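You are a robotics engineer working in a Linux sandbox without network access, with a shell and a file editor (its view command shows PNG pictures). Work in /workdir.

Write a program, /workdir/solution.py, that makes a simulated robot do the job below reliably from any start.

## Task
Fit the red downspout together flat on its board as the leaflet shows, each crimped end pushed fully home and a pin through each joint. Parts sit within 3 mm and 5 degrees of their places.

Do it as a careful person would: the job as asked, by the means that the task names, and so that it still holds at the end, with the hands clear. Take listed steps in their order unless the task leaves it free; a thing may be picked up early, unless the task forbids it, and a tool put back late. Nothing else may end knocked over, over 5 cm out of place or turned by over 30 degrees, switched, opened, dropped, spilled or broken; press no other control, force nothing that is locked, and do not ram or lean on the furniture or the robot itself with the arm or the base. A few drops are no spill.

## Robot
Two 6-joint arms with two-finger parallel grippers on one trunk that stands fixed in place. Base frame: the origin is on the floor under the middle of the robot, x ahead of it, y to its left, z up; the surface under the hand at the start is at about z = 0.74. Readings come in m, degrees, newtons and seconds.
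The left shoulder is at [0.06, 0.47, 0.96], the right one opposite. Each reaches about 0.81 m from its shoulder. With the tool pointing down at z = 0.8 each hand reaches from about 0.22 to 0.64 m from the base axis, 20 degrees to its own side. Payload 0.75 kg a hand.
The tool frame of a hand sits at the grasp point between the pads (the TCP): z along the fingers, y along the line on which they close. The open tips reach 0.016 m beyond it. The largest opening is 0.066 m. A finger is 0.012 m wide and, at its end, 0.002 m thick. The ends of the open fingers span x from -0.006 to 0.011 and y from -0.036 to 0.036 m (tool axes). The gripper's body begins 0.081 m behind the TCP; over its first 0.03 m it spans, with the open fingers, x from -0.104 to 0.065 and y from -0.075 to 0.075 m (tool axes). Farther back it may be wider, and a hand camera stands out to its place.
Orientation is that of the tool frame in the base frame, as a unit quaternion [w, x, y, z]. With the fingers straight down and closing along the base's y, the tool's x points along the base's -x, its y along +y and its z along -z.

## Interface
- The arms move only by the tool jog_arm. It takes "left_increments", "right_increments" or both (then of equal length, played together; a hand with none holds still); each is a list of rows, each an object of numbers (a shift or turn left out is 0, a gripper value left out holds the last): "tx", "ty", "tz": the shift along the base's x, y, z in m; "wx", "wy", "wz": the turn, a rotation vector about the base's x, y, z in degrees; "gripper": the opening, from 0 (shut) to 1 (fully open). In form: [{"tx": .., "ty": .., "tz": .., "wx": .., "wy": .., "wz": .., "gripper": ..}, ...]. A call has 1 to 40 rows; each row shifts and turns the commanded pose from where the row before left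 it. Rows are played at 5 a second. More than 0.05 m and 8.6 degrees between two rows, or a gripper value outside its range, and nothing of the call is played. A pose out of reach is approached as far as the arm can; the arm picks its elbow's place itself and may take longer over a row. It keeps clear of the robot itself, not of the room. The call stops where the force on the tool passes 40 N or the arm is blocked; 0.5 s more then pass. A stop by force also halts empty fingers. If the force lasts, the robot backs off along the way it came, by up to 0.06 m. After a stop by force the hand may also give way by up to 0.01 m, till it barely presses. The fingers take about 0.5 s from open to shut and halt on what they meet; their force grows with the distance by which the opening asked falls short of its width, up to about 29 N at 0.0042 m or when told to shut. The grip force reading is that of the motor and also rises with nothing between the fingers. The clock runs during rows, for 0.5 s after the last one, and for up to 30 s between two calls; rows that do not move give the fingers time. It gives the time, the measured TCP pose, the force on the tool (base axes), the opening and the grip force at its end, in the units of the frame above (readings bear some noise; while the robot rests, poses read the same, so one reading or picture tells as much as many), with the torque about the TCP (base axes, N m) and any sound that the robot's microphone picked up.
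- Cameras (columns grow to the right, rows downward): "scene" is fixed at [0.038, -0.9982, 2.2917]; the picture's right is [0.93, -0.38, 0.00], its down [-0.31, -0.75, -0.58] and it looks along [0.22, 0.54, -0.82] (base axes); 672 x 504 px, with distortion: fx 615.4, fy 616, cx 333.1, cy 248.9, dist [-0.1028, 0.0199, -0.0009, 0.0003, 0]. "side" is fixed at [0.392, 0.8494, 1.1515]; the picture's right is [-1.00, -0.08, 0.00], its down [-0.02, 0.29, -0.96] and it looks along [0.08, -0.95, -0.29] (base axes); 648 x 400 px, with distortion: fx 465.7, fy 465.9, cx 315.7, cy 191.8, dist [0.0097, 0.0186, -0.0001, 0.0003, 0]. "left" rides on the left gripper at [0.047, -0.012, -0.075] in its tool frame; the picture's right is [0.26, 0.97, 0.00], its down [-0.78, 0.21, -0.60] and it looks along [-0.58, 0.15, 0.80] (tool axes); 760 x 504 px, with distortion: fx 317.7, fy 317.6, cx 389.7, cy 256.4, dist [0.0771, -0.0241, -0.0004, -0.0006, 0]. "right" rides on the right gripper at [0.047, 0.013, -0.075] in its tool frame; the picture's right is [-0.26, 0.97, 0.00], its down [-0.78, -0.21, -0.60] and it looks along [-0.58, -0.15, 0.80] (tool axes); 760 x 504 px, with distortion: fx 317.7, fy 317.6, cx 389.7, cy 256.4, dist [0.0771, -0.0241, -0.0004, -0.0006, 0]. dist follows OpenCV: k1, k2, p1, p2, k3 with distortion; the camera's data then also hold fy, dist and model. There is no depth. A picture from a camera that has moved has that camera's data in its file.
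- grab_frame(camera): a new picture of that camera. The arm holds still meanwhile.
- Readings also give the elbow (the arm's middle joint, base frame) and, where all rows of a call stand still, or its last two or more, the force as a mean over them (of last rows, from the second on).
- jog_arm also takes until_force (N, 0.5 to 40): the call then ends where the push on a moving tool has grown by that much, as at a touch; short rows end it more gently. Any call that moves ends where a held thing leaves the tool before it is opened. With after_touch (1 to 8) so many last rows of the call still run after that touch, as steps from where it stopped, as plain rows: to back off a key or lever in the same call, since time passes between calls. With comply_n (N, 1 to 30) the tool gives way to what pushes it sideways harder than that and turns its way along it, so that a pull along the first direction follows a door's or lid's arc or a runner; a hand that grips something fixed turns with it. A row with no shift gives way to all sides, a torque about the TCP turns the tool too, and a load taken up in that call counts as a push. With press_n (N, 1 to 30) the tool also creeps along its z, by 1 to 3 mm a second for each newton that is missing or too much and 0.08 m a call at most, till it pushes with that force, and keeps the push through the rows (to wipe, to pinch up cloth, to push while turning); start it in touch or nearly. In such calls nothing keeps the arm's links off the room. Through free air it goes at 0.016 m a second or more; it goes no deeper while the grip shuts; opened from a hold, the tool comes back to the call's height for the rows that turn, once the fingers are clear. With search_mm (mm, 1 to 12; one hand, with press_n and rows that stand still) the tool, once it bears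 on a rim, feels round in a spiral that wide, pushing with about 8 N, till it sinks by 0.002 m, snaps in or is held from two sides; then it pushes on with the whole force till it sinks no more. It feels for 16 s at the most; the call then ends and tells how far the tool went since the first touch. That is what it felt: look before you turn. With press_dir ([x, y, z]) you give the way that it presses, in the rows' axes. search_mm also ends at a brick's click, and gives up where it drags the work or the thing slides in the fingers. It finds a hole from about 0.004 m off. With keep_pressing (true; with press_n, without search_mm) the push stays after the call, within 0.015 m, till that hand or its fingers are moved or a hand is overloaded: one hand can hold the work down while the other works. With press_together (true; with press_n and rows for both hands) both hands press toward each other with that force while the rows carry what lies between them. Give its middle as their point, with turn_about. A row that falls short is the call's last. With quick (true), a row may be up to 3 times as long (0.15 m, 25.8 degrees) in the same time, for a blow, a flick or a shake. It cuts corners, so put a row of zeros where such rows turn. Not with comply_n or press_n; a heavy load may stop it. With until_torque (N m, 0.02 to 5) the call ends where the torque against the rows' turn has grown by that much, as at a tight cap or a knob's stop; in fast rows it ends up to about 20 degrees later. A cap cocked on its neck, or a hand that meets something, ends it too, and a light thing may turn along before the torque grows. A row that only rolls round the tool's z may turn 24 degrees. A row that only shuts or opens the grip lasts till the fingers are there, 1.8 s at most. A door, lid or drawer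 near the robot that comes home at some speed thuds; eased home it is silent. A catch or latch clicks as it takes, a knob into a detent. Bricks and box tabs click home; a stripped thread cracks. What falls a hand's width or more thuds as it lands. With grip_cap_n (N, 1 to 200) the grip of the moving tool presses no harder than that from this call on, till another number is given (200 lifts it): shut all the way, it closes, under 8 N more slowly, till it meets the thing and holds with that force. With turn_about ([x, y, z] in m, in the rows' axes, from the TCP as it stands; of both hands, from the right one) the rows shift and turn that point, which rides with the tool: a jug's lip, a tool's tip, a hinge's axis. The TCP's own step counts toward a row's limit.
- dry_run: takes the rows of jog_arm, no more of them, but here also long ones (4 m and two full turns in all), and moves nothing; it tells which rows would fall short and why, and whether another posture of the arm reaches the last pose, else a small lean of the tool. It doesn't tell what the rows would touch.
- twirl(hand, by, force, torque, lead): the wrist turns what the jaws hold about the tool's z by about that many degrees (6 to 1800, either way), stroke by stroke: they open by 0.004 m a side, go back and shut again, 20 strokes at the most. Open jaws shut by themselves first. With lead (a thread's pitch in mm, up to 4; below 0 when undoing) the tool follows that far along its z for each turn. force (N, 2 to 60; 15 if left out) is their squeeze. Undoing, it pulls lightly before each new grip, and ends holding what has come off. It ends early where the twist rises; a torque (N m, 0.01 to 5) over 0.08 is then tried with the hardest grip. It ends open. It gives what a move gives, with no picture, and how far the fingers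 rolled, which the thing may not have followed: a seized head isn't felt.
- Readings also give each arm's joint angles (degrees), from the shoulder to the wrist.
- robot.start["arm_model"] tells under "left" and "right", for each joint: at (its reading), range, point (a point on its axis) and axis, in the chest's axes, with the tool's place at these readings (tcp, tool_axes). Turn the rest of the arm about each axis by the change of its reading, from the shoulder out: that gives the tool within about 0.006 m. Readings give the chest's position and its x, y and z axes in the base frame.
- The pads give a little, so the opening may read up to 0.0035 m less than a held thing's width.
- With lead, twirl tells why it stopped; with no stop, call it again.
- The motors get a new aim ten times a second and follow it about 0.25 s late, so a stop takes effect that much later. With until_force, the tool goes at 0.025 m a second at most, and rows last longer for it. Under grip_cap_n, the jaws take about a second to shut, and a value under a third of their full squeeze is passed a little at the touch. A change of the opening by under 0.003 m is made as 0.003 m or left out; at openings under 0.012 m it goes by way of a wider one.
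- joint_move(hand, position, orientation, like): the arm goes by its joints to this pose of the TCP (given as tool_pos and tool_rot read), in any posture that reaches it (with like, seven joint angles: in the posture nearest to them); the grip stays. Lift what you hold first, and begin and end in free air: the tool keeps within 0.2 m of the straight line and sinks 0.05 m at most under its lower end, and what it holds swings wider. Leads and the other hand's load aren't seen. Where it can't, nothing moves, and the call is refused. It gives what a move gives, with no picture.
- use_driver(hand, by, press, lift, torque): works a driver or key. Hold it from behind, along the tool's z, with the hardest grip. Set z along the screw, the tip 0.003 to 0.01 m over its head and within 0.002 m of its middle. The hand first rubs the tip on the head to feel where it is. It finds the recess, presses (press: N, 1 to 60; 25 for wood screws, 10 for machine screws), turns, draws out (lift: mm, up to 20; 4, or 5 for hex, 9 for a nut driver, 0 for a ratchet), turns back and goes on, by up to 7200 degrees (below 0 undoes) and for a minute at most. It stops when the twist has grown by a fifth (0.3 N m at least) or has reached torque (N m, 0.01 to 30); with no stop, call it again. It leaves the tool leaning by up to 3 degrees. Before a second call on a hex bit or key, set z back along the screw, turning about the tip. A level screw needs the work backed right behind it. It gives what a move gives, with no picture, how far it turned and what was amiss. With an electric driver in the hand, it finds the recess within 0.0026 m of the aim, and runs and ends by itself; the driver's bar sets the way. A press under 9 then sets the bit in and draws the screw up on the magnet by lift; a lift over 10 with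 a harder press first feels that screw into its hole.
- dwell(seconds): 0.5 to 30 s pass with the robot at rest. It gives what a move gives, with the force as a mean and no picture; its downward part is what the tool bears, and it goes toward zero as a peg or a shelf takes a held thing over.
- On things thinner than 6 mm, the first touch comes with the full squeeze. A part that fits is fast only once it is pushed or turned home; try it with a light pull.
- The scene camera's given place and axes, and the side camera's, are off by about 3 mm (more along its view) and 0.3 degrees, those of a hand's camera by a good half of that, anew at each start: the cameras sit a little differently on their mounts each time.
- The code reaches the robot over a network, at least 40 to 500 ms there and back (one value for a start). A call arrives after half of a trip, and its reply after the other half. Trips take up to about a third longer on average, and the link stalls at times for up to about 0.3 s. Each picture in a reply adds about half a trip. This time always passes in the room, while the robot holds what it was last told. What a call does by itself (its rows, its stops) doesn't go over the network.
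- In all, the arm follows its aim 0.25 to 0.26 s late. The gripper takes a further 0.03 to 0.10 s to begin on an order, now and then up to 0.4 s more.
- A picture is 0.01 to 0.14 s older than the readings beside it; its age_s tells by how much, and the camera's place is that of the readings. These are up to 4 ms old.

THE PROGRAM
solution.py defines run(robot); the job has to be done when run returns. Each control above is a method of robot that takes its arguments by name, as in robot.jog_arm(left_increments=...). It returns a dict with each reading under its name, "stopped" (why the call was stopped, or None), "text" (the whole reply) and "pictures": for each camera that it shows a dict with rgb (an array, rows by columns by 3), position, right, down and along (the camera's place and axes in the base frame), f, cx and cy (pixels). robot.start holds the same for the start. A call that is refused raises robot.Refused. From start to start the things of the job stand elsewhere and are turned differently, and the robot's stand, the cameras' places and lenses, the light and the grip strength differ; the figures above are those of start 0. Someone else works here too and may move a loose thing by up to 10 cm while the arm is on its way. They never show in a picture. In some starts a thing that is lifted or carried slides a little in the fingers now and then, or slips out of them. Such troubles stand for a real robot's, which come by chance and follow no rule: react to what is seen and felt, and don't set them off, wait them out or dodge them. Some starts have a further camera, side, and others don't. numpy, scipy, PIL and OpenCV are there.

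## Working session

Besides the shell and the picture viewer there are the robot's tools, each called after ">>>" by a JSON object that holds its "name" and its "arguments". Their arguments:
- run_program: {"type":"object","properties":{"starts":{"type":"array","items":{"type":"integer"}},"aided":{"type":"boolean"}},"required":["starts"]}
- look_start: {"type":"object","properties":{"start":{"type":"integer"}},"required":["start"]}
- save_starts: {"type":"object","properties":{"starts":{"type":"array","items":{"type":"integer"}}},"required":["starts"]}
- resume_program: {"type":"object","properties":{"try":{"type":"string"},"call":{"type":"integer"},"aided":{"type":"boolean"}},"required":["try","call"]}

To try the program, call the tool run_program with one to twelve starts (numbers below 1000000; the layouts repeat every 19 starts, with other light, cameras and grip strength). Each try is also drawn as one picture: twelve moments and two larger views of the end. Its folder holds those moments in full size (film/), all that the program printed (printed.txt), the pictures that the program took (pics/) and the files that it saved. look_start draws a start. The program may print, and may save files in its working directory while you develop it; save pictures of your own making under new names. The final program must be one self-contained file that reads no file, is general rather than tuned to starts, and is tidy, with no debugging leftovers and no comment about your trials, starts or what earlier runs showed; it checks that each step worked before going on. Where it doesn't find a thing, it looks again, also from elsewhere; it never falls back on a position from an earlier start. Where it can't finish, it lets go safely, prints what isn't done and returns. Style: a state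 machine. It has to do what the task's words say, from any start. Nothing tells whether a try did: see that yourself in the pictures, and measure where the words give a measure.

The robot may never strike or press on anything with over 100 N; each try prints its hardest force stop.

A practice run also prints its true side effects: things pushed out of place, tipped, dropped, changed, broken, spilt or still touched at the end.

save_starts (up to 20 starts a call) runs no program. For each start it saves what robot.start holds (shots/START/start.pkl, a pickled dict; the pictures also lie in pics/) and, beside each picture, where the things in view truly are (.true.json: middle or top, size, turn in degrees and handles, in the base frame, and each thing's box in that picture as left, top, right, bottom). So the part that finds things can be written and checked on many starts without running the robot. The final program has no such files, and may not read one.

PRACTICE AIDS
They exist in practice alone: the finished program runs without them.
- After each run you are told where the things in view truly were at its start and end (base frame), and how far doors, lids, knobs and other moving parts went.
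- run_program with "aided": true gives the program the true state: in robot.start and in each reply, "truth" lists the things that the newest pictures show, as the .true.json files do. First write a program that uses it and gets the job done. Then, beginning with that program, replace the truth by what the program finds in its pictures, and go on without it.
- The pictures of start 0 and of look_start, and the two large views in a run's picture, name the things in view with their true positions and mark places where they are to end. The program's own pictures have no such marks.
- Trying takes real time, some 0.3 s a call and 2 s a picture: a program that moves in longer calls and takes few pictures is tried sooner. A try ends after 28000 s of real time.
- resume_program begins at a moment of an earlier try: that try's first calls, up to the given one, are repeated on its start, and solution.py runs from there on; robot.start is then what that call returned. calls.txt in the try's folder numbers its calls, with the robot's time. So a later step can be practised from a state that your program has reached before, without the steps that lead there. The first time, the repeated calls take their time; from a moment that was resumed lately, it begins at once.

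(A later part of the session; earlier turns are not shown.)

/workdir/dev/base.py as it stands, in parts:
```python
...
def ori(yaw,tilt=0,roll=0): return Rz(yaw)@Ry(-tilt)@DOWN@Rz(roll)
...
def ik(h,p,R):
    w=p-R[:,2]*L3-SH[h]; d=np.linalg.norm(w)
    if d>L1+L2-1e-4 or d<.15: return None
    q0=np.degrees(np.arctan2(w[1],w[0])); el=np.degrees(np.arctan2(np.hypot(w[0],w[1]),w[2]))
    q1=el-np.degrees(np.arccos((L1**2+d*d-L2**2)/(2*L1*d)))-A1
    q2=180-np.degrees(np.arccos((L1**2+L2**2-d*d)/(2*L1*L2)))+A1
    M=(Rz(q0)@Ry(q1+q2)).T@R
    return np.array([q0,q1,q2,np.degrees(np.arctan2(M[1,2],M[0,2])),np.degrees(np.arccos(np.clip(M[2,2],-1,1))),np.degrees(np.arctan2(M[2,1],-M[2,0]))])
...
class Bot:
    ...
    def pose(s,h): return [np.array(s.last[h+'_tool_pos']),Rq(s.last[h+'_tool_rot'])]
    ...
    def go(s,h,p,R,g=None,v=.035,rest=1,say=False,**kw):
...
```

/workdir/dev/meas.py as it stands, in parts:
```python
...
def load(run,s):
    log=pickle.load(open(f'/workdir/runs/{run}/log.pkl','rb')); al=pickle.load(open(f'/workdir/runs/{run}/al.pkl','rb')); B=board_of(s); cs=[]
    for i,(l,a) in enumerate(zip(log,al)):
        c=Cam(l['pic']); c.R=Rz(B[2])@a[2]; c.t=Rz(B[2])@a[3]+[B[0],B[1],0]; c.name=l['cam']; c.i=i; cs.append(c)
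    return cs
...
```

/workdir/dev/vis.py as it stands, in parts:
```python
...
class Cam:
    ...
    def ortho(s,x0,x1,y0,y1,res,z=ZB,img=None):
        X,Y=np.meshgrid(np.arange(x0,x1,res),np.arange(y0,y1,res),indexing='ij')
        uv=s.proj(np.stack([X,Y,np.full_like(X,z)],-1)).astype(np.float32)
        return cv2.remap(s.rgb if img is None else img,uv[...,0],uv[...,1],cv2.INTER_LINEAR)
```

>>> {"name": "run_program", "arguments": {"starts": [9]}}

```text
start 9: the program ran to its end; ended at 81 s after 47 calls; force stops 0; side effects: none; picture: runs/005_start9/film.png
truly, at the start (base frame, m): red elbow middle [0.346, 0.36, 0.792], turned -90.0 degrees; short red pipe middle [0.302, 0.247, 0.792], turned -175.0 degrees; red elbow middle [0.534, 0.343, 0.792], turned -15.0 degrees; long red pipe middle [0.585, -0.039, 0.792], turned -90.0 degrees; red elbow middle [0.549, -0.36, 0.792], turned -90.0 degrees; medium red pipe middle [0.385, -0.401, 0.792], turned 87.0 degrees; sheet pin middle [0.41, 0.256, 0.758], turned -44.0 degrees; sheet pin middle [0.45, 0.147, 0.758], turned 61.0 degrees; sheet pin middle [0.349, -0.167, 0.758], turned 157.0 degrees; sheet pin middle [0.343, -0.033, 0.758], turned -144.0 degrees; sheet pin middle [0.411, 0.062, 0.758], turned -178.0 degrees; downspout kit board middle [0.45, 0.0, 0.755], turned -90.0 degrees
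truly, at the end (base frame, m): red elbow middle [0.346, 0.36, 0.792], turned -90.0 degrees; short red pipe middle [0.302, 0.247, 0.792], turned -175.0 degrees; red elbow middle [0.534, 0.343, 0.792], turned -15.0 degrees; long red pipe middle [0.585, -0.039, 0.792], turned -90.0 degrees; red elbow middle [0.549, -0.36, 0.792], turned -90.0 degrees; medium red pipe middle [0.385, -0.401, 0.792], turned 87.0 degrees; sheet pin middle [0.41, 0.256, 0.758], turned -44.0 degrees; sheet pin middle [0.45, 0.147, 0.758], turned 61.0 degrees; sheet pin middle [0.349, -0.167, 0.758], turned 157.0 degrees; sheet pin middle [0.343, -0.033, 0.758], turned -144.0 degrees; sheet pin middle [0.411, 0.062, 0.758], turned -178.0 degrees; downspout kit board middle [0.45, 0.0, 0.755], turned -90.0 degrees; downspout leaflet middle [0.894, 0.117, 0.873], turned -84.0 degrees
1, -1.9] 31.8
1.75 [ 2.46 -1.91  2.66  2.44  4.24  4.74] [ 0.71 -0.16  0.91 -1.06  0.74  1.24] [-2.1, 2.8, -1.0] 33.2
1.5 [ 2.14 -1.92  2.56  1.92  3.39  4.04] [ 0.64 -0.42  1.06 -1.08  0.39  1.04] [-4.8, 2.4, -0.1] 34.8
1.25 [ 1.93 -1.78  2.37  1.38  2.34  3.92] [ 0.68 -0.53  1.12 -1.12 -0.16  1.42] [-2.6, 2.9, -0.4] 36.3
1.0 [ 1.69 -1.55  2.13  0.91  2.11  3.3 ] [ 0.69 -0.55  1.13 -1.09  0.11  1.3 ] [-4.7, 2.8, -0.9] 37.9
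0.75 [ 1.49 -1.25  2.03  0.25  1.73  2.9 ] [ 0.74 -0.5   1.28 -1.25  0.23  1.4 ] [-6.6, 4.7, -1.1] 39.4
0.5 [ 1.38 -1.2   1.93 -0.08  0.59  2.37] [ 0.88 -0.7   1.43 -1.08 -0.41  1.37] [-4.4, 3.3, 0.7] 40.9
0.25 [ 1.02 -0.83  1.75 -0.85  0.17  2.13] [ 0.77 -0.58  1.5  -1.35 -0.33  1.63] [-2.6, 2.2, 0.8] 42.3
0.0 [ 0.91 -0.59  1.71 -1.39 -0.2   1.68] [ 0.91 -0.59  1.71 -1.39 -0.2   1.68] [-5.7, 4.2, -0.6] 43.7
-0.25 [ 0.58 -0.42  1.44 -1.52 -0.79  0.82] [ 0.83 -0.67  1.69 -1.02 -0.29  1.32] [-5.9, 3.6, -0.6] 45.1
-0.5 [ 0.22  0.07  0.76 -2.02 -1.03  0.1 ] [ 0.72 -0.43  1.26 -1.02 -0.03  1.1 ] [-5.9, 4.4, -1.2] 46.6
-0.75 [-0.05  0.4   0.33 -2.67 -1.53 -0.2 ] [ 0.7  -0.35  1.08 -1.17 -0.03  1.3 ] [-3.5, 4.0, -0.6] 48.1
-1.0 [-0.35  0.64  0.29 -3.03 -1.91 -0.77] [ 0.65 -0.36  1.29 -1.03  0.09  1.23] [-6.6, 3.8, -0.9] 49.7
-1.25 [-0.44  1.   -0.19 -3.85 -2.3  -1.18] [ 0.81 -0.25  1.06 -1.35  0.2   1.32] [-6.2, 5.4, 0.1] 51.1
-1.5 [-0.84  1.22 -0.43 -4.56 -2.69 -1.45] [ 0.66 -0.28  1.07 -1.56  0.31  1.55] [-4.5, 4.0, -0.6] 52.6
-1.0 [-0.9   1.19 -0.31 -3.31 -2.13 -1.3 ] [ 0.1   0.19  0.69 -1.31 -0.13  0.7 ] [2.5, -1.7, 0.1] 54.2
-0.5 [-0.42  1.21 -0.15 -2.27 -1.03 -0.06] [ 0.08  0.71  0.35 -1.27 -0.03  0.94] [3.5, -2.7, -0.4] 55.6
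0.0 [ 0.08  0.76  0.44 -1.27 -0.21  0.43] [ 0.08  0.76  0.44 -1.27 -0.21  0.43] [7.4, -4.8, -0.5] 57.0
0.5 [ 0.74  0.21  0.88 -0.47  1.05  1.87] [ 0.24  0.71  0.38 -1.47  0.05  0.87] [3.6, -2.7, -0.8] 58.5
1.0 [ 1.26 -0.13  1.23  0.52  1.95  2.77] [ 0.26  0.87  0.23 -1.48 -0.05  0.77] [7.1, -5.3, -0.4] 59.9
1.5 [ 1.75 -0.49  1.52  1.59  3.04  3.88] [ 0.25  1.01  0.02 -1.41  0.04  0.88] [6.0, -4.0, -0.6] 61.4
plain [ 0.29 -0.42  0.07 -1.23  0.18  1.01]
dither [ 0.11  0.11  0.48 -1.13  0.21  0.87]
plain [ 0.42  1.1   0.05 -1.29 -0.02  0.89]
dither [ 0.62  0.27  1.2  -1.07 -0.    1.21]
plain [ 0.23 -0.8   1.81 -1.26 -0.1   1.41]
dither [ 0.32  0.16  0.38 -1.41 -0.17  0.87]
left hand would fall short: row 1 (row 1: the arm is stretched; short by 0.144 m and 0.0 degrees; no clear posture reaches the last pose from here)
```

```bash
cd /workdir; cat runs/005*/printed.txt | cut -c1-170
```

```text
arrive [ 0.37 -0.41 -0.1  -0.78  0.81  0.39] [-1.2  1.9  3.4]
dwell [ 0.41 -0.4   0.01 -0.9   0.53  0.62] [-0.9  1.7  2.9]
dwell [ 0.42 -0.4   0.06 -0.95  0.6   0.65] [-1.3  1.9  2.6]
dwell [ 0.4  -0.33  0.06 -0.85  0.68  0.56] [-1.5  2.2  1.9]
0.25 [ 0.5  -0.31  0.26 -0.94  0.7   1.43] [ 0.25 -0.06  0.01 -1.44  0.2   0.93] [2.9, -2.9, 2.0] 15.5
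0.5 [ 0.6  -0.31  0.4  -0.18  1.28  1.75] [ 0.1   0.19 -0.1  -1.18  0.28  0.75] [3.1, -1.7, 1.7] 17.0
0.75 [ 0.87 -0.37  1.18  0.27  1.78  2.05] [ 0.12  0.38  0.43 -1.23  0.28  0.55] [2.5, -1.4, -1.1] 18.4
1.0 [ 1.19 -0.33  1.2   0.37  2.26  2.77] [ 0.19  0.67  0.2  -1.63  0.26  0.77] [3.8, -3.0, -0.7] 19.9
1.25 [ 1.33 -0.64  1.69  1.14  2.28  3.31] [ 0.08  0.61  0.44 -1.36 -0.22  0.81] [6.6, -4.6, -0.5] 21.4
1.5 [ 1.83 -0.9   1.82  1.3   3.06  4.23] [ 0.33  0.6   0.32 -1.7   0.06  1.23] [7.1, -5.2, -1.6] 22.9
1.75 [ 1.84 -1.12  2.11  1.89  3.62  4.22] [ 0.09  0.63  0.36 -1.61  0.12  0.72] [7.6, -5.2, -0.3] 24.4
2.0 [ 2.07 -1.44  2.38  2.52  3.95  4.67] [ 0.07  0.56  0.38 -1.48 -0.05  0.67] [6.4, -4.3, -0.5] 25.9
2.25 [ 2.36 -1.5   2.43  2.98  5.13  5.4 ] [ 0.11  0.75  0.18 -1.52  0.63  0.9 ] [2.1, -2.6, -1.6] 27.3
2.5 [ 2.66 -1.81  2.67  3.57  5.22  5.57] [ 0.16  0.69  0.17 -1.43  0.22  0.57] [6.2, -4.2, -1.4] 28.8
2.25 [ 2.66 -1.88  2.77  3.23  4.99  5.7 ] [ 0.41  0.37  0.52 -1.27  0.49  1.2 ] [3.3, -2.0, -2.0] 30.4
2.0 [ 2.68 -1.98  2.89  2.9   4.42  5.35] [ 0.68  0.02  0.89 -1.1   0.42  1.35] [-0.3, 0.1, -1.9] 31.8
1.75 [ 2.46 -1.91  2.66  2.44  4.24  4.74] [ 0.71 -0.16  0.91 -1.06  0.74  1.24] [-2.1, 2.8, -1.0] 33.2
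1.5 [ 2.14 -1.92  2.56  1.92  3.39  4.04] [ 0.64 -0.42  1.06 -1.08  0.39  1.04] [-4.8, 2.4, -0.1] 34.8
1.25 [ 1.93 -1.78  2.37  1.38  2.34  3.92] [ 0.68 -0.53  1.12 -1.12 -0.16  1.42] [-2.6, 2.9, -0.4] 36.3
1.0 [ 1.69 -1.55  2.13  0.91  2.11  3.3 ] [ 0.69 -0.55  1.13 -1.09  0.11  1.3 ] [-4.7, 2.8, -0.9] 37.9
0.75 [ 1.49 -1.25  2.03  0.25  1.73  2.9 ] [ 0.74 -0.5   1.28 -1.25  0.23  1.4 ] [-6.6, 4.7, -1.1] 39.4
0.5 [ 1.38 -1.2   1.93 -0.08  0.59  2.37] [ 0.88 -0.7   1.43 -1.08 -0.41  1.37] [-4.4, 3.3, 0.7] 40.9
0.25 [ 1.02 -0.83  1.75 -0.85  0.17  2.13] [ 0.77 -0.58  1.5  -1.35 -0.33  1.63] [-2.6, 2.2, 0.8] 42.3
0.0 [ 0.91 -0.59  1.71 -1.39 -0.2   1.68] [ 0.91 -0.59  1.71 -1.39 -0.2   1.68] [-5.7, 4.2, -0.6] 43.7
-0.25 [ 0.58 -0.42  1.44 -1.52 -0.79  0.82] [ 0.83 -0.67  1.69 -1.02 -0.29  1.32] [-5.9, 3.6, -0.6] 45.1
-0.5 [ 0.22  0.07  0.76 -2.02 -1.03  0.1 ] [ 0.72 -0.43  1.26 -1.02 -0.03  1.1 ] [-5.9, 4.4, -1.2] 46.6
-0.75 [-0.05  0.4   0.33 -2.67 -1.53 -0.2 ] [ 0.7  -0.35  1.08 -1.17 -0.03  1.3 ] [-3.5, 4.0, -0.6] 48.1
-1.0 [-0.35  0.64  0.29 -3.03 -1.91 -0.77] [ 0.65 -0.36  1.29 -1.03  0.09  1.23] [-6.6, 3.8, -0.9] 49.7
-1.25 [-0.44  1.   -0.19 -3.85 -2.3  -1.18] [ 0.81 -0.25  1.06 -1.35  0.2   1.32] [-6.2, 5.4, 0.1] 51.1
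-1.5 [-0.84  1.22 -0.43 -4.56 -2.69 -1.45] [ 0.66 -0.28  1.07 -1.56  0.31  1.55] [-4.5, 4.0, -0.6] 52.6
-1.0 [-0.9   1.19 -0.31 -3.31 -2.13 -1.3 ] [ 0.1   0.19  0.69 -1.31 -0.13  0.7 ] [2.5, -1.7, 0.1] 54.2
-0.5 [-0.42  1.21 -0.15 -2.27 -1.03 -0.06] [ 0.08  0.71  0.35 -1.27 -0.03  0.94] [3.5, -2.7, -0.4] 55.6
0.0 [ 0.08  0.76  0.44 -1.27 -0.21  0.43] [ 0.08  0.76  0.44 -1.27 -0.21  0.43] [7.4, -4.8, -0.5] 57.0
0.5 [ 0.74  0.21  0.88 -0.47  1.05  1.87] [ 0.24  0.71  0.38 -1.47  0.05  0.87] [3.6, -2.7, -0.8] 58.5
1.0 [ 1.26 -0.13  1.23  0.52  1.95  2.77] [ 0.26  0.87  0.23 -1.48 -0.05  0.77] [7.1, -5.3, -0.4] 59.9
1.5 [ 1.75 -0.49  1.52  1.59  3.04  3.88] [ 0.25  1.01  0.02 -1.41  0.04  0.88] [6.0, -4.0, -0.6] 61.4
plain [ 0.29 -0.42  0.07 -1.23  0.18  1.01]
dither [ 0.11  0.11  0.48 -1.13  0.21  0.87]
plain [ 0.42  1.1   0.05 -1.29 -0.02  0.89]
dither [ 0.62  0.27  1.2  -1.07 -0.    1.21]
plain [ 0.23 -0.8   1.81 -1.26 -0.1   1.41]
dither [ 0.32  0.16  0.38 -1.41 -0.17  0.87]
left hand would fall short: row 1 (row 1: the arm is stretched; short by 0.144 m and 0.0 degrees; no clear posture reaches the last pose from here)
```

```bash
cd /workdir; cat > dev/x_servo.py <<'E'
def run(robot):
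    b=Bot(robot); h='left'
    b.go('right',[.25,-.5,1.05],ori(0))
    p0=np.array([.48,.2,.93]); R0=ori(-30,15)
    b.go(h,p0,R0,rest=0); q0=ik(h,p0,R0)
    def qq(): return (ik(h,*b.pose(h))-q0).round(2),((b.pose(h)[0]-p0)*1e3).round(1),b.last['time_s']
    print('arrive',*qq())
    for i in range(10):
        b.last=robot.dwell(seconds=.5); print('dwell',*qq())
    for i in range(10):
        b.last=robot.jog_arm(left_increments=[{}]); print('zero',*qq())
    for i in range(5):
        b.last=robot.jog_arm(right_increments=[{'tx':.01}]); print('other',*qq())
    for i in range(5):
        r=robot.grab_frame(camera='left'); print('pic',r['pictures']['left']['position']); time.sleep(.5)
    for i in range(10):
        b.last=robot.jog_arm(left_increments=[{'tz':.0001*(-1)**i}]); print('tiny',*qq())
E
cat dev/base.py dev/x_servo.py > solution.py
```

```text
(no output)
```

>>> {"name": "run_program", "arguments": {"starts": [9], "aided": true}}

```text
start 9: the program ran to its end; ended at 61 s after 42 calls; force stops 0; side effects: none; picture: runs/006_start9/film.png
truly, at the start (base frame, m): red elbow middle [0.346, 0.36, 0.792], turned -90.0 degrees; short red pipe middle [0.302, 0.247, 0.792], turned -175.0 degrees; red elbow middle [0.534, 0.343, 0.792], turned -15.0 degrees; long red pipe middle [0.585, -0.039, 0.792], turned -90.0 degrees; red elbow middle [0.549, -0.36, 0.792], turned -90.0 degrees; medium red pipe middle [0.385, -0.401, 0.792], turned 87.0 degrees; sheet pin middle [0.41, 0.256, 0.758], turned -44.0 degrees; sheet pin middle [0.45, 0.147, 0.758], turned 61.0 degrees; sheet pin middle [0.349, -0.167, 0.758], turned 157.0 degrees; sheet pin middle [0.343, -0.033, 0.758], turned -144.0 degrees; sheet pin middle [0.411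, 0.062, 0.758], turned -178.0 degrees; downspout kit board middle [0.45, 0.0, 0.755], turned -90.0 degrees
truly, at the end (base frame, m): red elbow middle [0.346, 0.36, 0.792], turned -90.0 degrees; short red pipe middle [0.302, 0.247, 0.792], turned -175.0 degrees; red elbow middle [0.534, 0.343, 0.792], turned -15.0 degrees; long red pipe middle [0.585, -0.039, 0.792], turned -90.0 degrees; red elbow middle [0.549, -0.36, 0.792], turned -90.0 degrees; medium red pipe middle [0.385, -0.401, 0.792], turned 87.0 degrees; sheet pin middle [0.41, 0.256, 0.758], turned -44.0 degrees; sheet pin middle [0.45, 0.147, 0.758], turned 61.0 degrees; sheet pin middle [0.349, -0.167, 0.758], turned 157.0 degrees; sheet pin middle [0.343, -0.033, 0.758], turned -144.0 degrees; sheet pin middle [0.411, 0.062, 0.758], turned -178.0 degrees; downspout kit board middle [0.45, 0.0, 0.755], turned -90.0 degrees; downspout leaflet middle [0.894, 0.117, 0.873], turned -84.0 degrees
arrive [ 0.35 -0.53  0.01 -0.76  0.45  0.24] [-0.7  1.4  4.1] 6.2
dwell [ 0.36 -0.47  0.08 -0.92  0.29  0.46] [-0.7  1.   3.4] 7.7
dwell [ 0.38 -0.41  0.04 -0.96  0.37  0.5 ] [-0.8  1.1  3. ] 9.3
dwell [ 0.4  -0.45  0.11 -0.95  0.34  0.37] [-0.9  1.4  2.9] 10.9
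dwell [ 0.41 -0.44  0.16 -0.95  0.29  0.39] [-0.9  1.5  2.6] 12.4
dwell [ 0.42 -0.39  0.16 -1.    0.34  0.42] [-1.1  1.6  2.1] 14.1
dwell [ 0.42 -0.4   0.23 -1.    0.28  0.42] [-1.2  1.7  1.8] 15.8
dwell [ 0.43 -0.39  0.27 -1.    0.24  0.44] [-1.2  1.8  1.6] 17.3
dwell [ 0.43 -0.31  0.15 -0.91  0.42  0.39] [-1.1  2.   1.4] 18.8
dwell [ 0.44 -0.3   0.18 -0.92  0.38  0.4 ] [-1.1  2.1  1.2] 20.4
dwell [ 0.44 -0.29  0.2  -0.92  0.35  0.4 ] [-1.1  2.1  1. ] 22.0
zero [ 0.44 -0.31  0.25 -0.92  0.31  0.41] [-1.2  2.2  0.9] 23.3
zero [ 0.45 -0.24  0.21 -0.96  0.4   0.44] [-1.3  2.2  0.5] 24.7
zero [ 0.45 -0.23  0.22 -0.96  0.38  0.44] [-1.3  2.2  0.4] 26.1
zero [ 0.45 -0.23  0.23 -0.96  0.37  0.44] [-1.3  2.2  0.3] 27.3
zero [ 0.46 -0.23  0.25 -0.96  0.35  0.45] [-1.3  2.3  0.2] 28.6
zero [ 0.46 -0.22  0.27 -0.96  0.31  0.45] [-1.3  2.3  0. ] 29.9
zero [ 0.46 -0.19  0.25 -0.96  0.31  0.44] [-1.2  2.2 -0.1] 31.2
zero [ 0.46 -0.18  0.26 -0.96  0.29  0.44] [-1.2  2.2 -0.2] 32.4
zero [ 0.46 -0.18  0.26 -0.96  0.29  0.44] [-1.2  2.2 -0.2] 33.7
zero [ 0.49 -0.12  0.16 -1.03  0.44  0.62] [-1.2  2.3 -0.3] 35.0
other [ 0.49 -0.12  0.17 -1.03  0.42  0.62] [-1.2  2.3 -0.4] 36.2
other [ 0.49 -0.11  0.18 -1.03  0.41  0.62] [-1.2  2.3 -0.5] 37.6
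other [ 0.49 -0.1   0.19 -1.03  0.39  0.62] [-1.2  2.3 -0.6] 38.9
other [ 0.5  -0.11  0.21 -1.03  0.38  0.63] [-1.2  2.4 -0.6] 40.1
other [ 0.5  -0.19  0.3  -1.03  0.36  0.63] [-1.5  2.6 -0.5] 41.4
pic [0.4164 0.2239 0.9908]
pic [0.4165 0.2239 0.9907]
pic [0.4165 0.2239 0.9907]
pic [0.4165 0.224  0.9906]
pic [0.4165 0.224  0.9905]
tiny [ 0.51 -0.17  0.36 -1.04  0.29  0.64] [-1.5  2.7 -0.9] 49.2
tiny [ 0.51 -0.18  0.39 -1.04  0.26  0.64] [-1.6  2.7 -1. ] 50.5
tiny [ 0.49 -0.18  0.41 -1.03  0.25  0.62] [-1.7  2.6 -1.1] 51.8
tiny [ 0.51 -0.14  0.52 -1.   -0.    0.62] [-1.3  2.7 -1.8] 53.1
tiny [ 0.51 -0.17  0.61 -1.   -0.08  0.62] [-1.5  2.8 -2.1] 54.3
tiny [ 0.53 -0.12  0.55 -1.04  0.05  0.66] [-1.6  2.9 -2.2] 55.5
tiny [ 0.5  -0.16  0.61 -1.03  0.03  0.63] [-1.9  2.8 -2.2] 56.8
tiny [ 0.49 -0.17  0.64 -1.03  0.01  0.62] [-2.   2.8 -2.3] 58.1
tiny [ 0.48 -0.17  0.69 -1.03 -0.03  0.61] [-2.1  2.8 -2.5] 59.4
tiny [ 0.48 -0.17  0.69 -1.03 -0.03  0.61] [-2.1  2.8 -2.5] 60.8
```

```bash
cd /workdir; head -12 runs/006*/printed.txt | cut -c1-170
```

```text
arrive [ 0.35 -0.53  0.01 -0.76  0.45  0.24] [-0.7  1.4  4.1] 6.2
dwell [ 0.36 -0.47  0.08 -0.92  0.29  0.46] [-0.7  1.   3.4] 7.7
dwell [ 0.38 -0.41  0.04 -0.96  0.37  0.5 ] [-0.8  1.1  3. ] 9.3
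dwell [ 0.4  -0.45  0.11 -0.95  0.34  0.37] [-0.9  1.4  2.9] 10.9
dwell [ 0.41 -0.44  0.16 -0.95  0.29  0.39] [-0.9  1.5  2.6] 12.4
dwell [ 0.42 -0.39  0.16 -1.    0.34  0.42] [-1.1  1.6  2.1] 14.1
dwell [ 0.42 -0.4   0.23 -1.    0.28  0.42] [-1.2  1.7  1.8] 15.8
dwell [ 0.43 -0.39  0.27 -1.    0.24  0.44] [-1.2  1.8  1.6] 17.3
dwell [ 0.43 -0.31  0.15 -0.91  0.42  0.39] [-1.1  2.   1.4] 18.8
dwell [ 0.44 -0.3   0.18 -0.92  0.38  0.4 ] [-1.1  2.1  1.2] 20.4
dwell [ 0.44 -0.29  0.2  -0.92  0.35  0.4 ] [-1.1  2.1  1. ] 22.0
zero [ 0.44 -0.31  0.25 -0.92  0.31  0.41] [-1.2  2.2  0.9] 23.3
```

>>> {"name": "save_starts", "arguments": {"starts": [19,20,21,22,23,24,25,26,27,28,29,30,31,32,33,34,35,36,37,38]}}

```text
shots/19: start.pkl, pics/000_scene.true.json, pics/000_right.true.json, pics/000_left.true.json, pics/000_side.true.json
shots/20: start.pkl, pics/000_scene.true.json, pics/000_right.true.json, pics/000_left.true.json, pics/000_side.true.json
shots/21: start.pkl, pics/000_scene.true.json, pics/000_right.true.json, pics/000_left.true.json, pics/000_side.true.json
shots/22: start.pkl, pics/000_scene.true.json, pics/000_right.true.json, pics/000_left.true.json, pics/000_side.true.json
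shots/23: start.pkl, pics/000_scene.true.json, pics/000_right.true.json, pics/000_left.true.json, pics/000_side.true.json
shots/24: start.pkl, pics/000_scene.true.json, pics/000_right.true.json, pics/000_left.true.json, pics/000_side.true.json
shots/25: start.pkl, pics/000_scene.true.json, pics/000_right.true.json, pics/000_left.true.json, pics/000_side.true.json
shots/26: start.pkl, pics/000_scene.true.json, pics/000_right.true.json, pics/000_left.true.json, pics/000_side.true.json
shots/27: start.pkl, pics/000_scene.true.json, pics/000_right.true.json, pics/000_left.true.json, pics/000_side.true.json
shots/28: start.pkl, pics/000_scene.true.json, pics/000_right.true.json, pics/000_left.true.json, pics/000_side.true.json
shots/29: start.pkl, pics/000_scene.true.json, pics/000_right.true.json, pics/000_left.true.json, pics/000_side.true.json
shots/30: start.pkl, pics/000_scene.true.json, pics/000_right.true.json, pics/000_left.true.json, pics/000_side.true.json
shots/31: start.pkl, pics/000_scene.true.json, pics/000_right.true.json, pics/000_left.true.json, pics/000_side.true.json
shots/32: start.pkl, pics/000_scene.true.json, pics/000_right.true.json, pics/000_left.true.json, pics/000_side.true.json
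shots/33: start.pkl, pics/000_scene.true.json, pics/000_right.true.json, pics/000_left.true.json, pics/000_side.true.json
shots/34: start.pkl, pics/000_scene.true.json, pics/000_right.true.json, pics/000_left.true.json, pics/000_side.true.json
shots/35: start.pkl, pics/000_scene.true.json, pics/000_right.true.json, pics/000_left.true.json, pics/000_side.true.json
shots/36: start.pkl, pics/000_scene.true.json, pics/000_right.true.json, pics/000_left.true.json, pics/000_side.true.json
shots/37: start.pkl, pics/000_scene.true.json, pics/000_right.true.json, pics/000_left.true.json, pics/000_side.true.json
shots/38: start.pkl, pics/000_scene.true.json, pics/000_right.true.json, pics/000_left.true.json, pics/000_side.true.json
```

```bash
cd /workdir; cat > tmp/t.py <<'E'
import sys; sys.path.insert(0,'/workdir/dev')
from grain import *
for s in range(39):
    d=pickle.load(open(f'shots/{s}/start.pkl','rb')); T=json.load(open(f'shots/{s}/pics/000_scene.true.json'))['things']
    B=[t for t in T if 'board' in t['name']][0]
    line=f"{s:2d} {B['centre']} {B['yaw']} {d['pictures']['scene']['position'].round(2)} {'side' in d['pictures']}"
    for n in('scene','left','right'):
        c=Cam(d['pictures'][n]); f=cv2.GaussianBlur(c.rgb,(0,0),1).astype(np.float32)+1
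        o=c.ortho(B['centre'][0]-.15,B['centre'][0]+.15,B['centre'][1]-.4,B['centre'][1]+.4,.003,img=f).reshape(-1,3); o=o[o[:,1]>50]
        a=np.log(o[:,0]/o[:,1]); b=np.log(o[:,1]/o[:,2]); k=(b>.12)&(a<.55)
        line+=f' | {np.median(a[k]):.2f} {np.median(b[k]):.2f} {np.median(o[k,1]):3.0f} red {np.median(a[a>.6]):.2f} {np.median(b[a>.6]):.2f}'
    print(line)
E
python3 tmp/t.py 2>&1 | grep -v -i warn
```

```text
  return _methods._mean(a, axis=axis, dtype=dtype,
  ret = ret.dtype.type(ret / rcount)
 0 [0.5, -0.05, 0.755] -90.0 [ 0.04 -1.    2.29] True | 0.19 0.31 120 red 0.71 0.05 | 0.20 0.29 144 red 0.76 0.04 | 0.16 0.27 140 red 0.78 0.01
 1 [0.451, 0.007, 0.755] -89.0 [0.28 0.54 1.75] True | 0.18 0.29 136 red 0.74 0.03 | 0.17 0.28 141 red 0.78 0.05 | 0.19 0.28 147 red 0.76 0.04
 2 [0.5, 0.1, 0.755] -90.0 [0.85 0.6  1.64] True | 0.19 0.28 171 red 0.72 0.06 | 0.14 0.26 168 red 0.79 0.07 | 0.19 0.28 170 red 0.83 0.06
 3 [0.503, -0.044, 0.755] -91.0 [0.44 0.65 1.69] True | 0.21 0.32 144 red 0.73 0.06 | 0.24 0.36 156 red 0.86 0.12 | 0.23 0.32 146 red nan nan
 4 [0.45, 0.0, 0.755] -90.0 [0.23 0.74 1.52] True | 0.16 0.30 114 red 0.67 0.04 | 0.24 0.38 131 red 0.78 0.12 | 0.24 0.36 118 red 0.71 0.08
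 5 [0.5, -0.05, 0.755] -90.0 [ 0.14 -0.82  1.69] True | 0.21 0.34 161 red 0.82 0.10 | 0.21 0.33 164 red 0.87 0.15 | 0.23 0.33 138 red 0.92 0.09
 6 [0.497, 0.111, 0.755] -90.0 [ 0.48 -0.45  1.7 ] True | 0.25 0.31 144 red 0.78 0.06 | 0.23 0.30 155 red 0.83 0.07 | 0.20 0.28 164 red 0.81 0.04
 7 [0.45, 0.0, 0.755] -90.0 [0.18 0.92 1.85] True | 0.21 0.36 141 red 0.78 0.12 | 0.24 0.34 156 red 0.84 0.11 | 0.25 0.35 151 red 0.85 0.10
 8 [0.5, -0.05, 0.755] -90.0 [ 0.23 -0.76  1.77] True | 0.21 0.30 133 red 0.78 0.05 | 0.18 0.30 163 red 0.84 0.11 | 0.19 0.28 162 red 0.91 0.04
 9 [0.45, 0.0, 0.755] -90.0 [-0.09  0.81  2.35] True | 0.23 0.32 120 red 0.76 0.06 | 0.14 0.28 148 red 0.77 0.05 | 0.22 0.29 144 red 0.66 0.20
10 [0.5, -0.05, 0.755] -90.0 [0.33 0.64 1.65] True | 0.21 0.30 133 red 0.73 0.03 | 0.23 0.33 134 red 0.78 0.10 | 0.22 0.29 141 red 0.76 0.04
11 [0.45, 0.05, 0.755] -90.0 [ 0.68 -0.45  1.7 ] True | 0.22 0.36 120 red 0.75 0.10 | 0.22 0.35 137 red 0.81 0.11 | 0.20 0.36 130 red 0.74 0.11
12 [0.45, 0.0, 0.755] -90.0 [0.32 0.84 1.45] True | 0.21 0.30 135 red 0.72 0.07 | 0.20 0.29 166 red 0.81 0.07 | 0.18 0.29 143 red 0.79 0.04
13 [0.453, 0.006, 0.755] -89.0 [0.62 0.61 1.64] True | 0.20 0.30 144 red 0.73 0.02 | 0.21 0.32 166 red 0.79 0.08 | 0.20 0.31 115 red 0.67 0.05
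14 [0.5, 0.0, 0.755] -90.0 [0.4  0.75 1.54] True | 0.21 0.32 119 red 0.70 0.07 | 0.17 0.30 113 red 0.67 0.07 | 0.17 0.31 138 red 0.73 0.11
15 [0.5, -0.1, 0.755] -90.0 [ 0.32 -0.85  1.49] True | 0.19 0.27 126 red 0.77 0.02 | 0.20 0.29 142 red 0.84 0.08 | 0.17 0.26 155 red 0.79 0.01
16 [0.447, 0.055, 0.755] -90.0 [0.1  0.77 1.42] True | 0.17 0.29 141 red 0.75 0.06 | 0.15 0.25 171 red 0.77 0.03 | 0.17 0.27 144 red 0.72 0.02
17 [0.452, 0.007, 0.755] -89.0 [ 0.16 -1.15  2.14] True | 0.19 0.30 113 red 0.71 0.04 | 0.21 0.33 138 red 0.82 0.09 | 0.15 0.30 141 red 0.76 0.05
18 [0.45, -0.1, 0.755] -90.0 [0.35 0.66 1.52] True | 0.30 0.36 110 red 0.74 0.09 | 0.23 0.35 133 red 0.72 0.08 | 0.26 0.34 148 red 0.84 0.08
19 [0.5, -0.05, 0.755] -90.0 [0.29 0.46 1.74] True | 0.18 0.29 115 red 0.67 0.02 | 0.18 0.33 125 red 0.73 0.07 | 0.18 0.29 129 red 0.75 0.02
20 [0.451, 0.007, 0.755] -89.0 [0.12 0.68 1.57] True | 0.21 0.31 140 red 0.78 0.05 | 0.22 0.32 148 red 0.84 0.09 | 0.20 0.31 148 red 0.79 0.06
21 [0.5, 0.1, 0.755] -90.0 [ 0.23 -0.67  1.75] True | 0.23 0.34 114 red 0.76 0.09 | 0.20 0.33 143 red 0.78 0.10 | 0.19 0.34 114 red nan nan
22 [0.503, -0.044, 0.755] -91.0 [0.39 0.69 1.62] True | 0.26 0.35 113 red 0.72 0.07 | 0.23 0.38 137 red 0.85 0.14 | 0.20 0.32 128 red 0.72 0.06
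23 [0.45, 0.0, 0.755] -90.0 [0.13 0.97 1.77] True | 0.23 0.33 154 red 0.83 0.11 | 0.24 0.35 130 red 0.78 0.10 | 0.23 0.34 174 red 0.84 0.09
24 [0.5, -0.05, 0.755] -90.0 [0.28 0.69 1.53] True | 0.22 0.28 118 red 0.71 -0.01 | 0.18 0.29  98 red nan nan | 0.19 0.31 113 red 0.66 0.10
25 [0.497, 0.111, 0.755] -90.0 [ 0.44 -0.62  1.53] True | 0.21 0.33 140 red 0.76 0.08 | 0.18 0.31 162 red 0.78 0.09 | 0.23 0.31 164 red 0.86 0.08
26 [0.45, 0.0, 0.755] -90.0 [0.16 1.11 1.6 ] True | 0.22 0.30 120 red 0.71 0.05 | 0.18 0.31 135 red 0.78 0.07 | 0.16 0.30 134 red 0.74 0.03
27 [0.5, -0.05, 0.755] -90.0 [ 0.41 -1.02  1.53] True | 0.23 0.35 138 red 0.79 0.09 | 0.19 0.30 139 red 0.78 0.07 | 0.18 0.32 138 red 0.88 0.00
28 [0.45, 0.0, 0.755] -90.0 [0.7  0.57 1.66] True | 0.14 0.27 165 red 0.72 0.05 | 0.20 0.32 171 red 0.83 0.11 | 0.08 0.25 165 red 0.76 0.07
29 [0.5, -0.05, 0.755] -90.0 [0.4  0.75 1.55] True | 0.21 0.26 148 red 0.74 0.05 | 0.18 0.27 174 red 0.85 0.03 | 0.21 0.29 160 red 0.77 0.05
30 [0.45, 0.05, 0.755] -90.0 [ 0.02 -1.35  1.77] True | 0.29 0.38 112 red 0.70 0.09 | 0.23 0.32 136 red 0.82 0.07 | 0.30 0.39 131 red 0.87 0.15
31 [0.45, 0.0, 0.755] -90.0 [0.42 0.86 1.45] True | 0.17 0.24 106 red 0.63 -0.00 | 0.17 0.25 152 red 0.78 0.02 | 0.18 0.26 146 red 0.77 0.01
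32 [0.453, 0.006, 0.755] -89.0 [0.79 0.38 1.72] True | 0.18 0.26 139 red 0.71 -0.02 | 0.23 0.32 119 red 0.75 0.07 | 0.20 0.29 150 red 0.84 0.04
33 [0.5, 0.0, 0.755] -90.0 [ 0.16 -0.75  1.46] True | 0.18 0.32 121 red 0.74 0.05 | 0.20 0.33 141 red 0.80 0.08 | 0.26 0.35 146 red 0.70 0.26
34 [0.5, -0.1, 0.755] -90.0 [-0.01 -1.12  1.58] True | 0.20 0.31 106 red 0.69 0.05 | 0.24 0.35 153 red 0.81 0.13 | 0.25 0.36 146 red 0.89 0.13
35 [0.447, 0.055, 0.755] -90.0 [0.34 0.78 1.51] True | 0.22 0.31 130 red 0.74 0.06 | 0.21 0.31 150 red 0.81 0.09 | 0.17 0.30 154 red 0.80 0.05
36 [0.452, 0.007, 0.755] -89.0 [ 0.44 -0.8   1.43] True | 0.22 0.28 146 red 0.80 0.07 | 0.16 0.25 162 red 0.84 0.05 | 0.20 0.26 165 red 0.77 0.04
37 [0.45, -0.1, 0.755] -90.0 [0.14 1.01 1.59] True | 0.12 0.23 132 red 0.70 -0.00 | 0.21 0.28 143 red 0.73 0.01 | 0.21 0.26 130 red 0.78 -0.01
38 [0.5, -0.05, 0.755] -90.0 [ 0.39 -0.81  1.52] True | 0.22 0.34 144 red 0.81 0.10 | 0.18 0.31 175 red 0.84 0.11 | 0.23 0.36 175 red 0.86 0.12
```

```bash
cd /workdir; ls; ls dev runs; cat dev/base.py
```

```text
dev
pics
runs
shots
solution.py
start0
tmp
dev:
base.py
fitarm.py
grain.py
kin.py
map.pkl
map0.pkl
meas.py
mont.py
vis.py
x_calib.py
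x_servo.py

runs:
002_start2
003_start4
004_start14
004_start9
005_start9
006_start9
import numpy as np, pickle, time
from scipy.spatial.transform import Rotation as Rot
np.set_printoptions(precision=4,suppress=True,linewidth=200)
def Rq(q): return Rot.from_quat([q[1],q[2],q[3],q[0]]).as_matrix()
def Rx(a): c,s=np.cos(np.radians(a)),np.sin(np.radians(a)); return np.array([[1,0,0],[0,c,-s],[0,s,c]])
def Ry(a): c,s=np.cos(np.radians(a)),np.sin(np.radians(a)); return np.array([[c,0,s],[0,1,0],[-s,0,c]])
def Rz(a): c,s=np.cos(np.radians(a)),np.sin(np.radians(a)); return np.array([[c,-s,0],[s,c,0],[0,0,1]])
def rv(R): return Rot.from_matrix(R).as_rotvec(degrees=True)
def vr(w): return Rot.from_rotvec(np.array(w,float),degrees=True).as_matrix()
DOWN=np.diag([-1.,1,-1])
def ori(yaw,tilt=0,roll=0): return Rz(yaw)@Ry(-tilt)@DOWN@Rz(roll)
SH={'left':np.array([.06,.47,.96]),'right':np.array([.06,-.47,.96])}
L1=np.hypot(.0595,.3); A1=np.degrees(np.arctan2(.0595,.3)); L2=.3; L3=.1998
def fk(h,q):
    R=Rz(q[0])@Ry(q[1]); p=SH[h]+R@[.0595,0,.3]; R=R@Ry(q[2]); p=p+R@[0,0,L2]
    R=R@Rz(q[3])@Ry(q[4])@Rz(q[5]); return p+R@[0,0,L3],R
def qread(r,h):
    q=np.array(r[h+'_joint angles'],float)[[0,1,3,4,5,6]]; s=1 if h=='right' else -1
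    return q*[s,1,1,s,1,s]
def ik(h,p,R):
    w=p-R[:,2]*L3-SH[h]; d=np.linalg.norm(w)
    if d>L1+L2-1e-4 or d<.15: return None
    q0=np.degrees(np.arctan2(w[1],w[0])); el=np.degrees(np.arctan2(np.hypot(w[0],w[1]),w[2]))
    q1=el-np.degrees(np.arccos((L1**2+d*d-L2**2)/(2*L1*d)))-A1
    q2=180-np.degrees(np.arccos((L1**2+L2**2-d*d)/(2*L1*L2)))+A1
    M=(Rz(q0)@Ry(q1+q2)).T@R
    return np.array([q0,q1,q2,np.degrees(np.arctan2(M[1,2],M[0,2])),np.degrees(np.arccos(np.clip(M[2,2],-1,1))),np.degrees(np.arctan2(M[2,1],-M[2,0]))])
def ok(h,p,R):
    q=ik(h,np.array(p,float),R)
    return q is not None and q[1]<68 and q[2]>28 and 12<q[4]<122 and abs(q[5])<168 and abs(q[3])<120
class Bot:
    def __init__(s,robot):
        s.r=robot; s.last=robot.start; s.log=[]; s.moves=[]
        s.cmd={h:s.pose(h) for h in SH}
    def pose(s,h): return [np.array(s.last[h+'_tool_pos']),Rq(s.last[h+'_tool_rot'])]
    def rows(s,h,p,R,g=None,v=.035,n=None):
        dp=np.array(p)-s.cmd[h][0]; w=rv(R@s.cmd[h][1].T)
        n=n or int(max(np.linalg.norm(dp)/v,np.linalg.norm(w)/8))+1
        row=dict(zip(('tx','ty','tz','wx','wy','wz'),map(float,np.r_[dp,w]/n)))
        if g is not None: row['gripper']=g
        return [row]*n
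    def go(s,h,p,R,g=None,v=.035,rest=1,say=False,**kw):
        p=np.array(p,float)
        r=s.r.jog_arm(**{h+'_increments':s.rows(h,p,R,g,v)+[{}]*rest},**kw); s.last=r
        s.cmd[h]=[p,R]; m=s.pose(h)
        s.moves.append(dict(h=h,cmd=(p,R),r={k:v for k,v in r.items() if k!='pictures'}))
        if say or r['stopped']: print(h,p,'err',(m[0]-p)*1e3,rv(m[1]@R.T).round(1),'F',r[h+'_force'],'w',r[h+'_width'],r[h+'_gripper_force'],r['stopped'],r['time_s'])
        extra=[l for l in r['text'].split('\n') if not l.startswith(('time_s','left_','right_','chest','left joints allow','right joints allow'))]
        if extra: print('   TEXT',extra)
        if r['stopped']: s.cmd[h]=m
        return r
    def snap(s,c,tag=''):
        r=s.r.grab_frame(camera=c); s.log.append(dict(pic=r['pictures'][c],cam=c,tag=tag,truth=r.get('truth'),pictures=r['pictures'],read={k:v for k,v in s.last.items() if k!='pictures'},cmd={k:list(v) for k,v in s.cmd.items()},nmove=len(s.moves)))
        return s.log[-1]
    def save(s):
        pickle.dump(s.log,open('log.pkl','wb')); pickle.dump(s.moves,open('moves.pkl','wb'))
```

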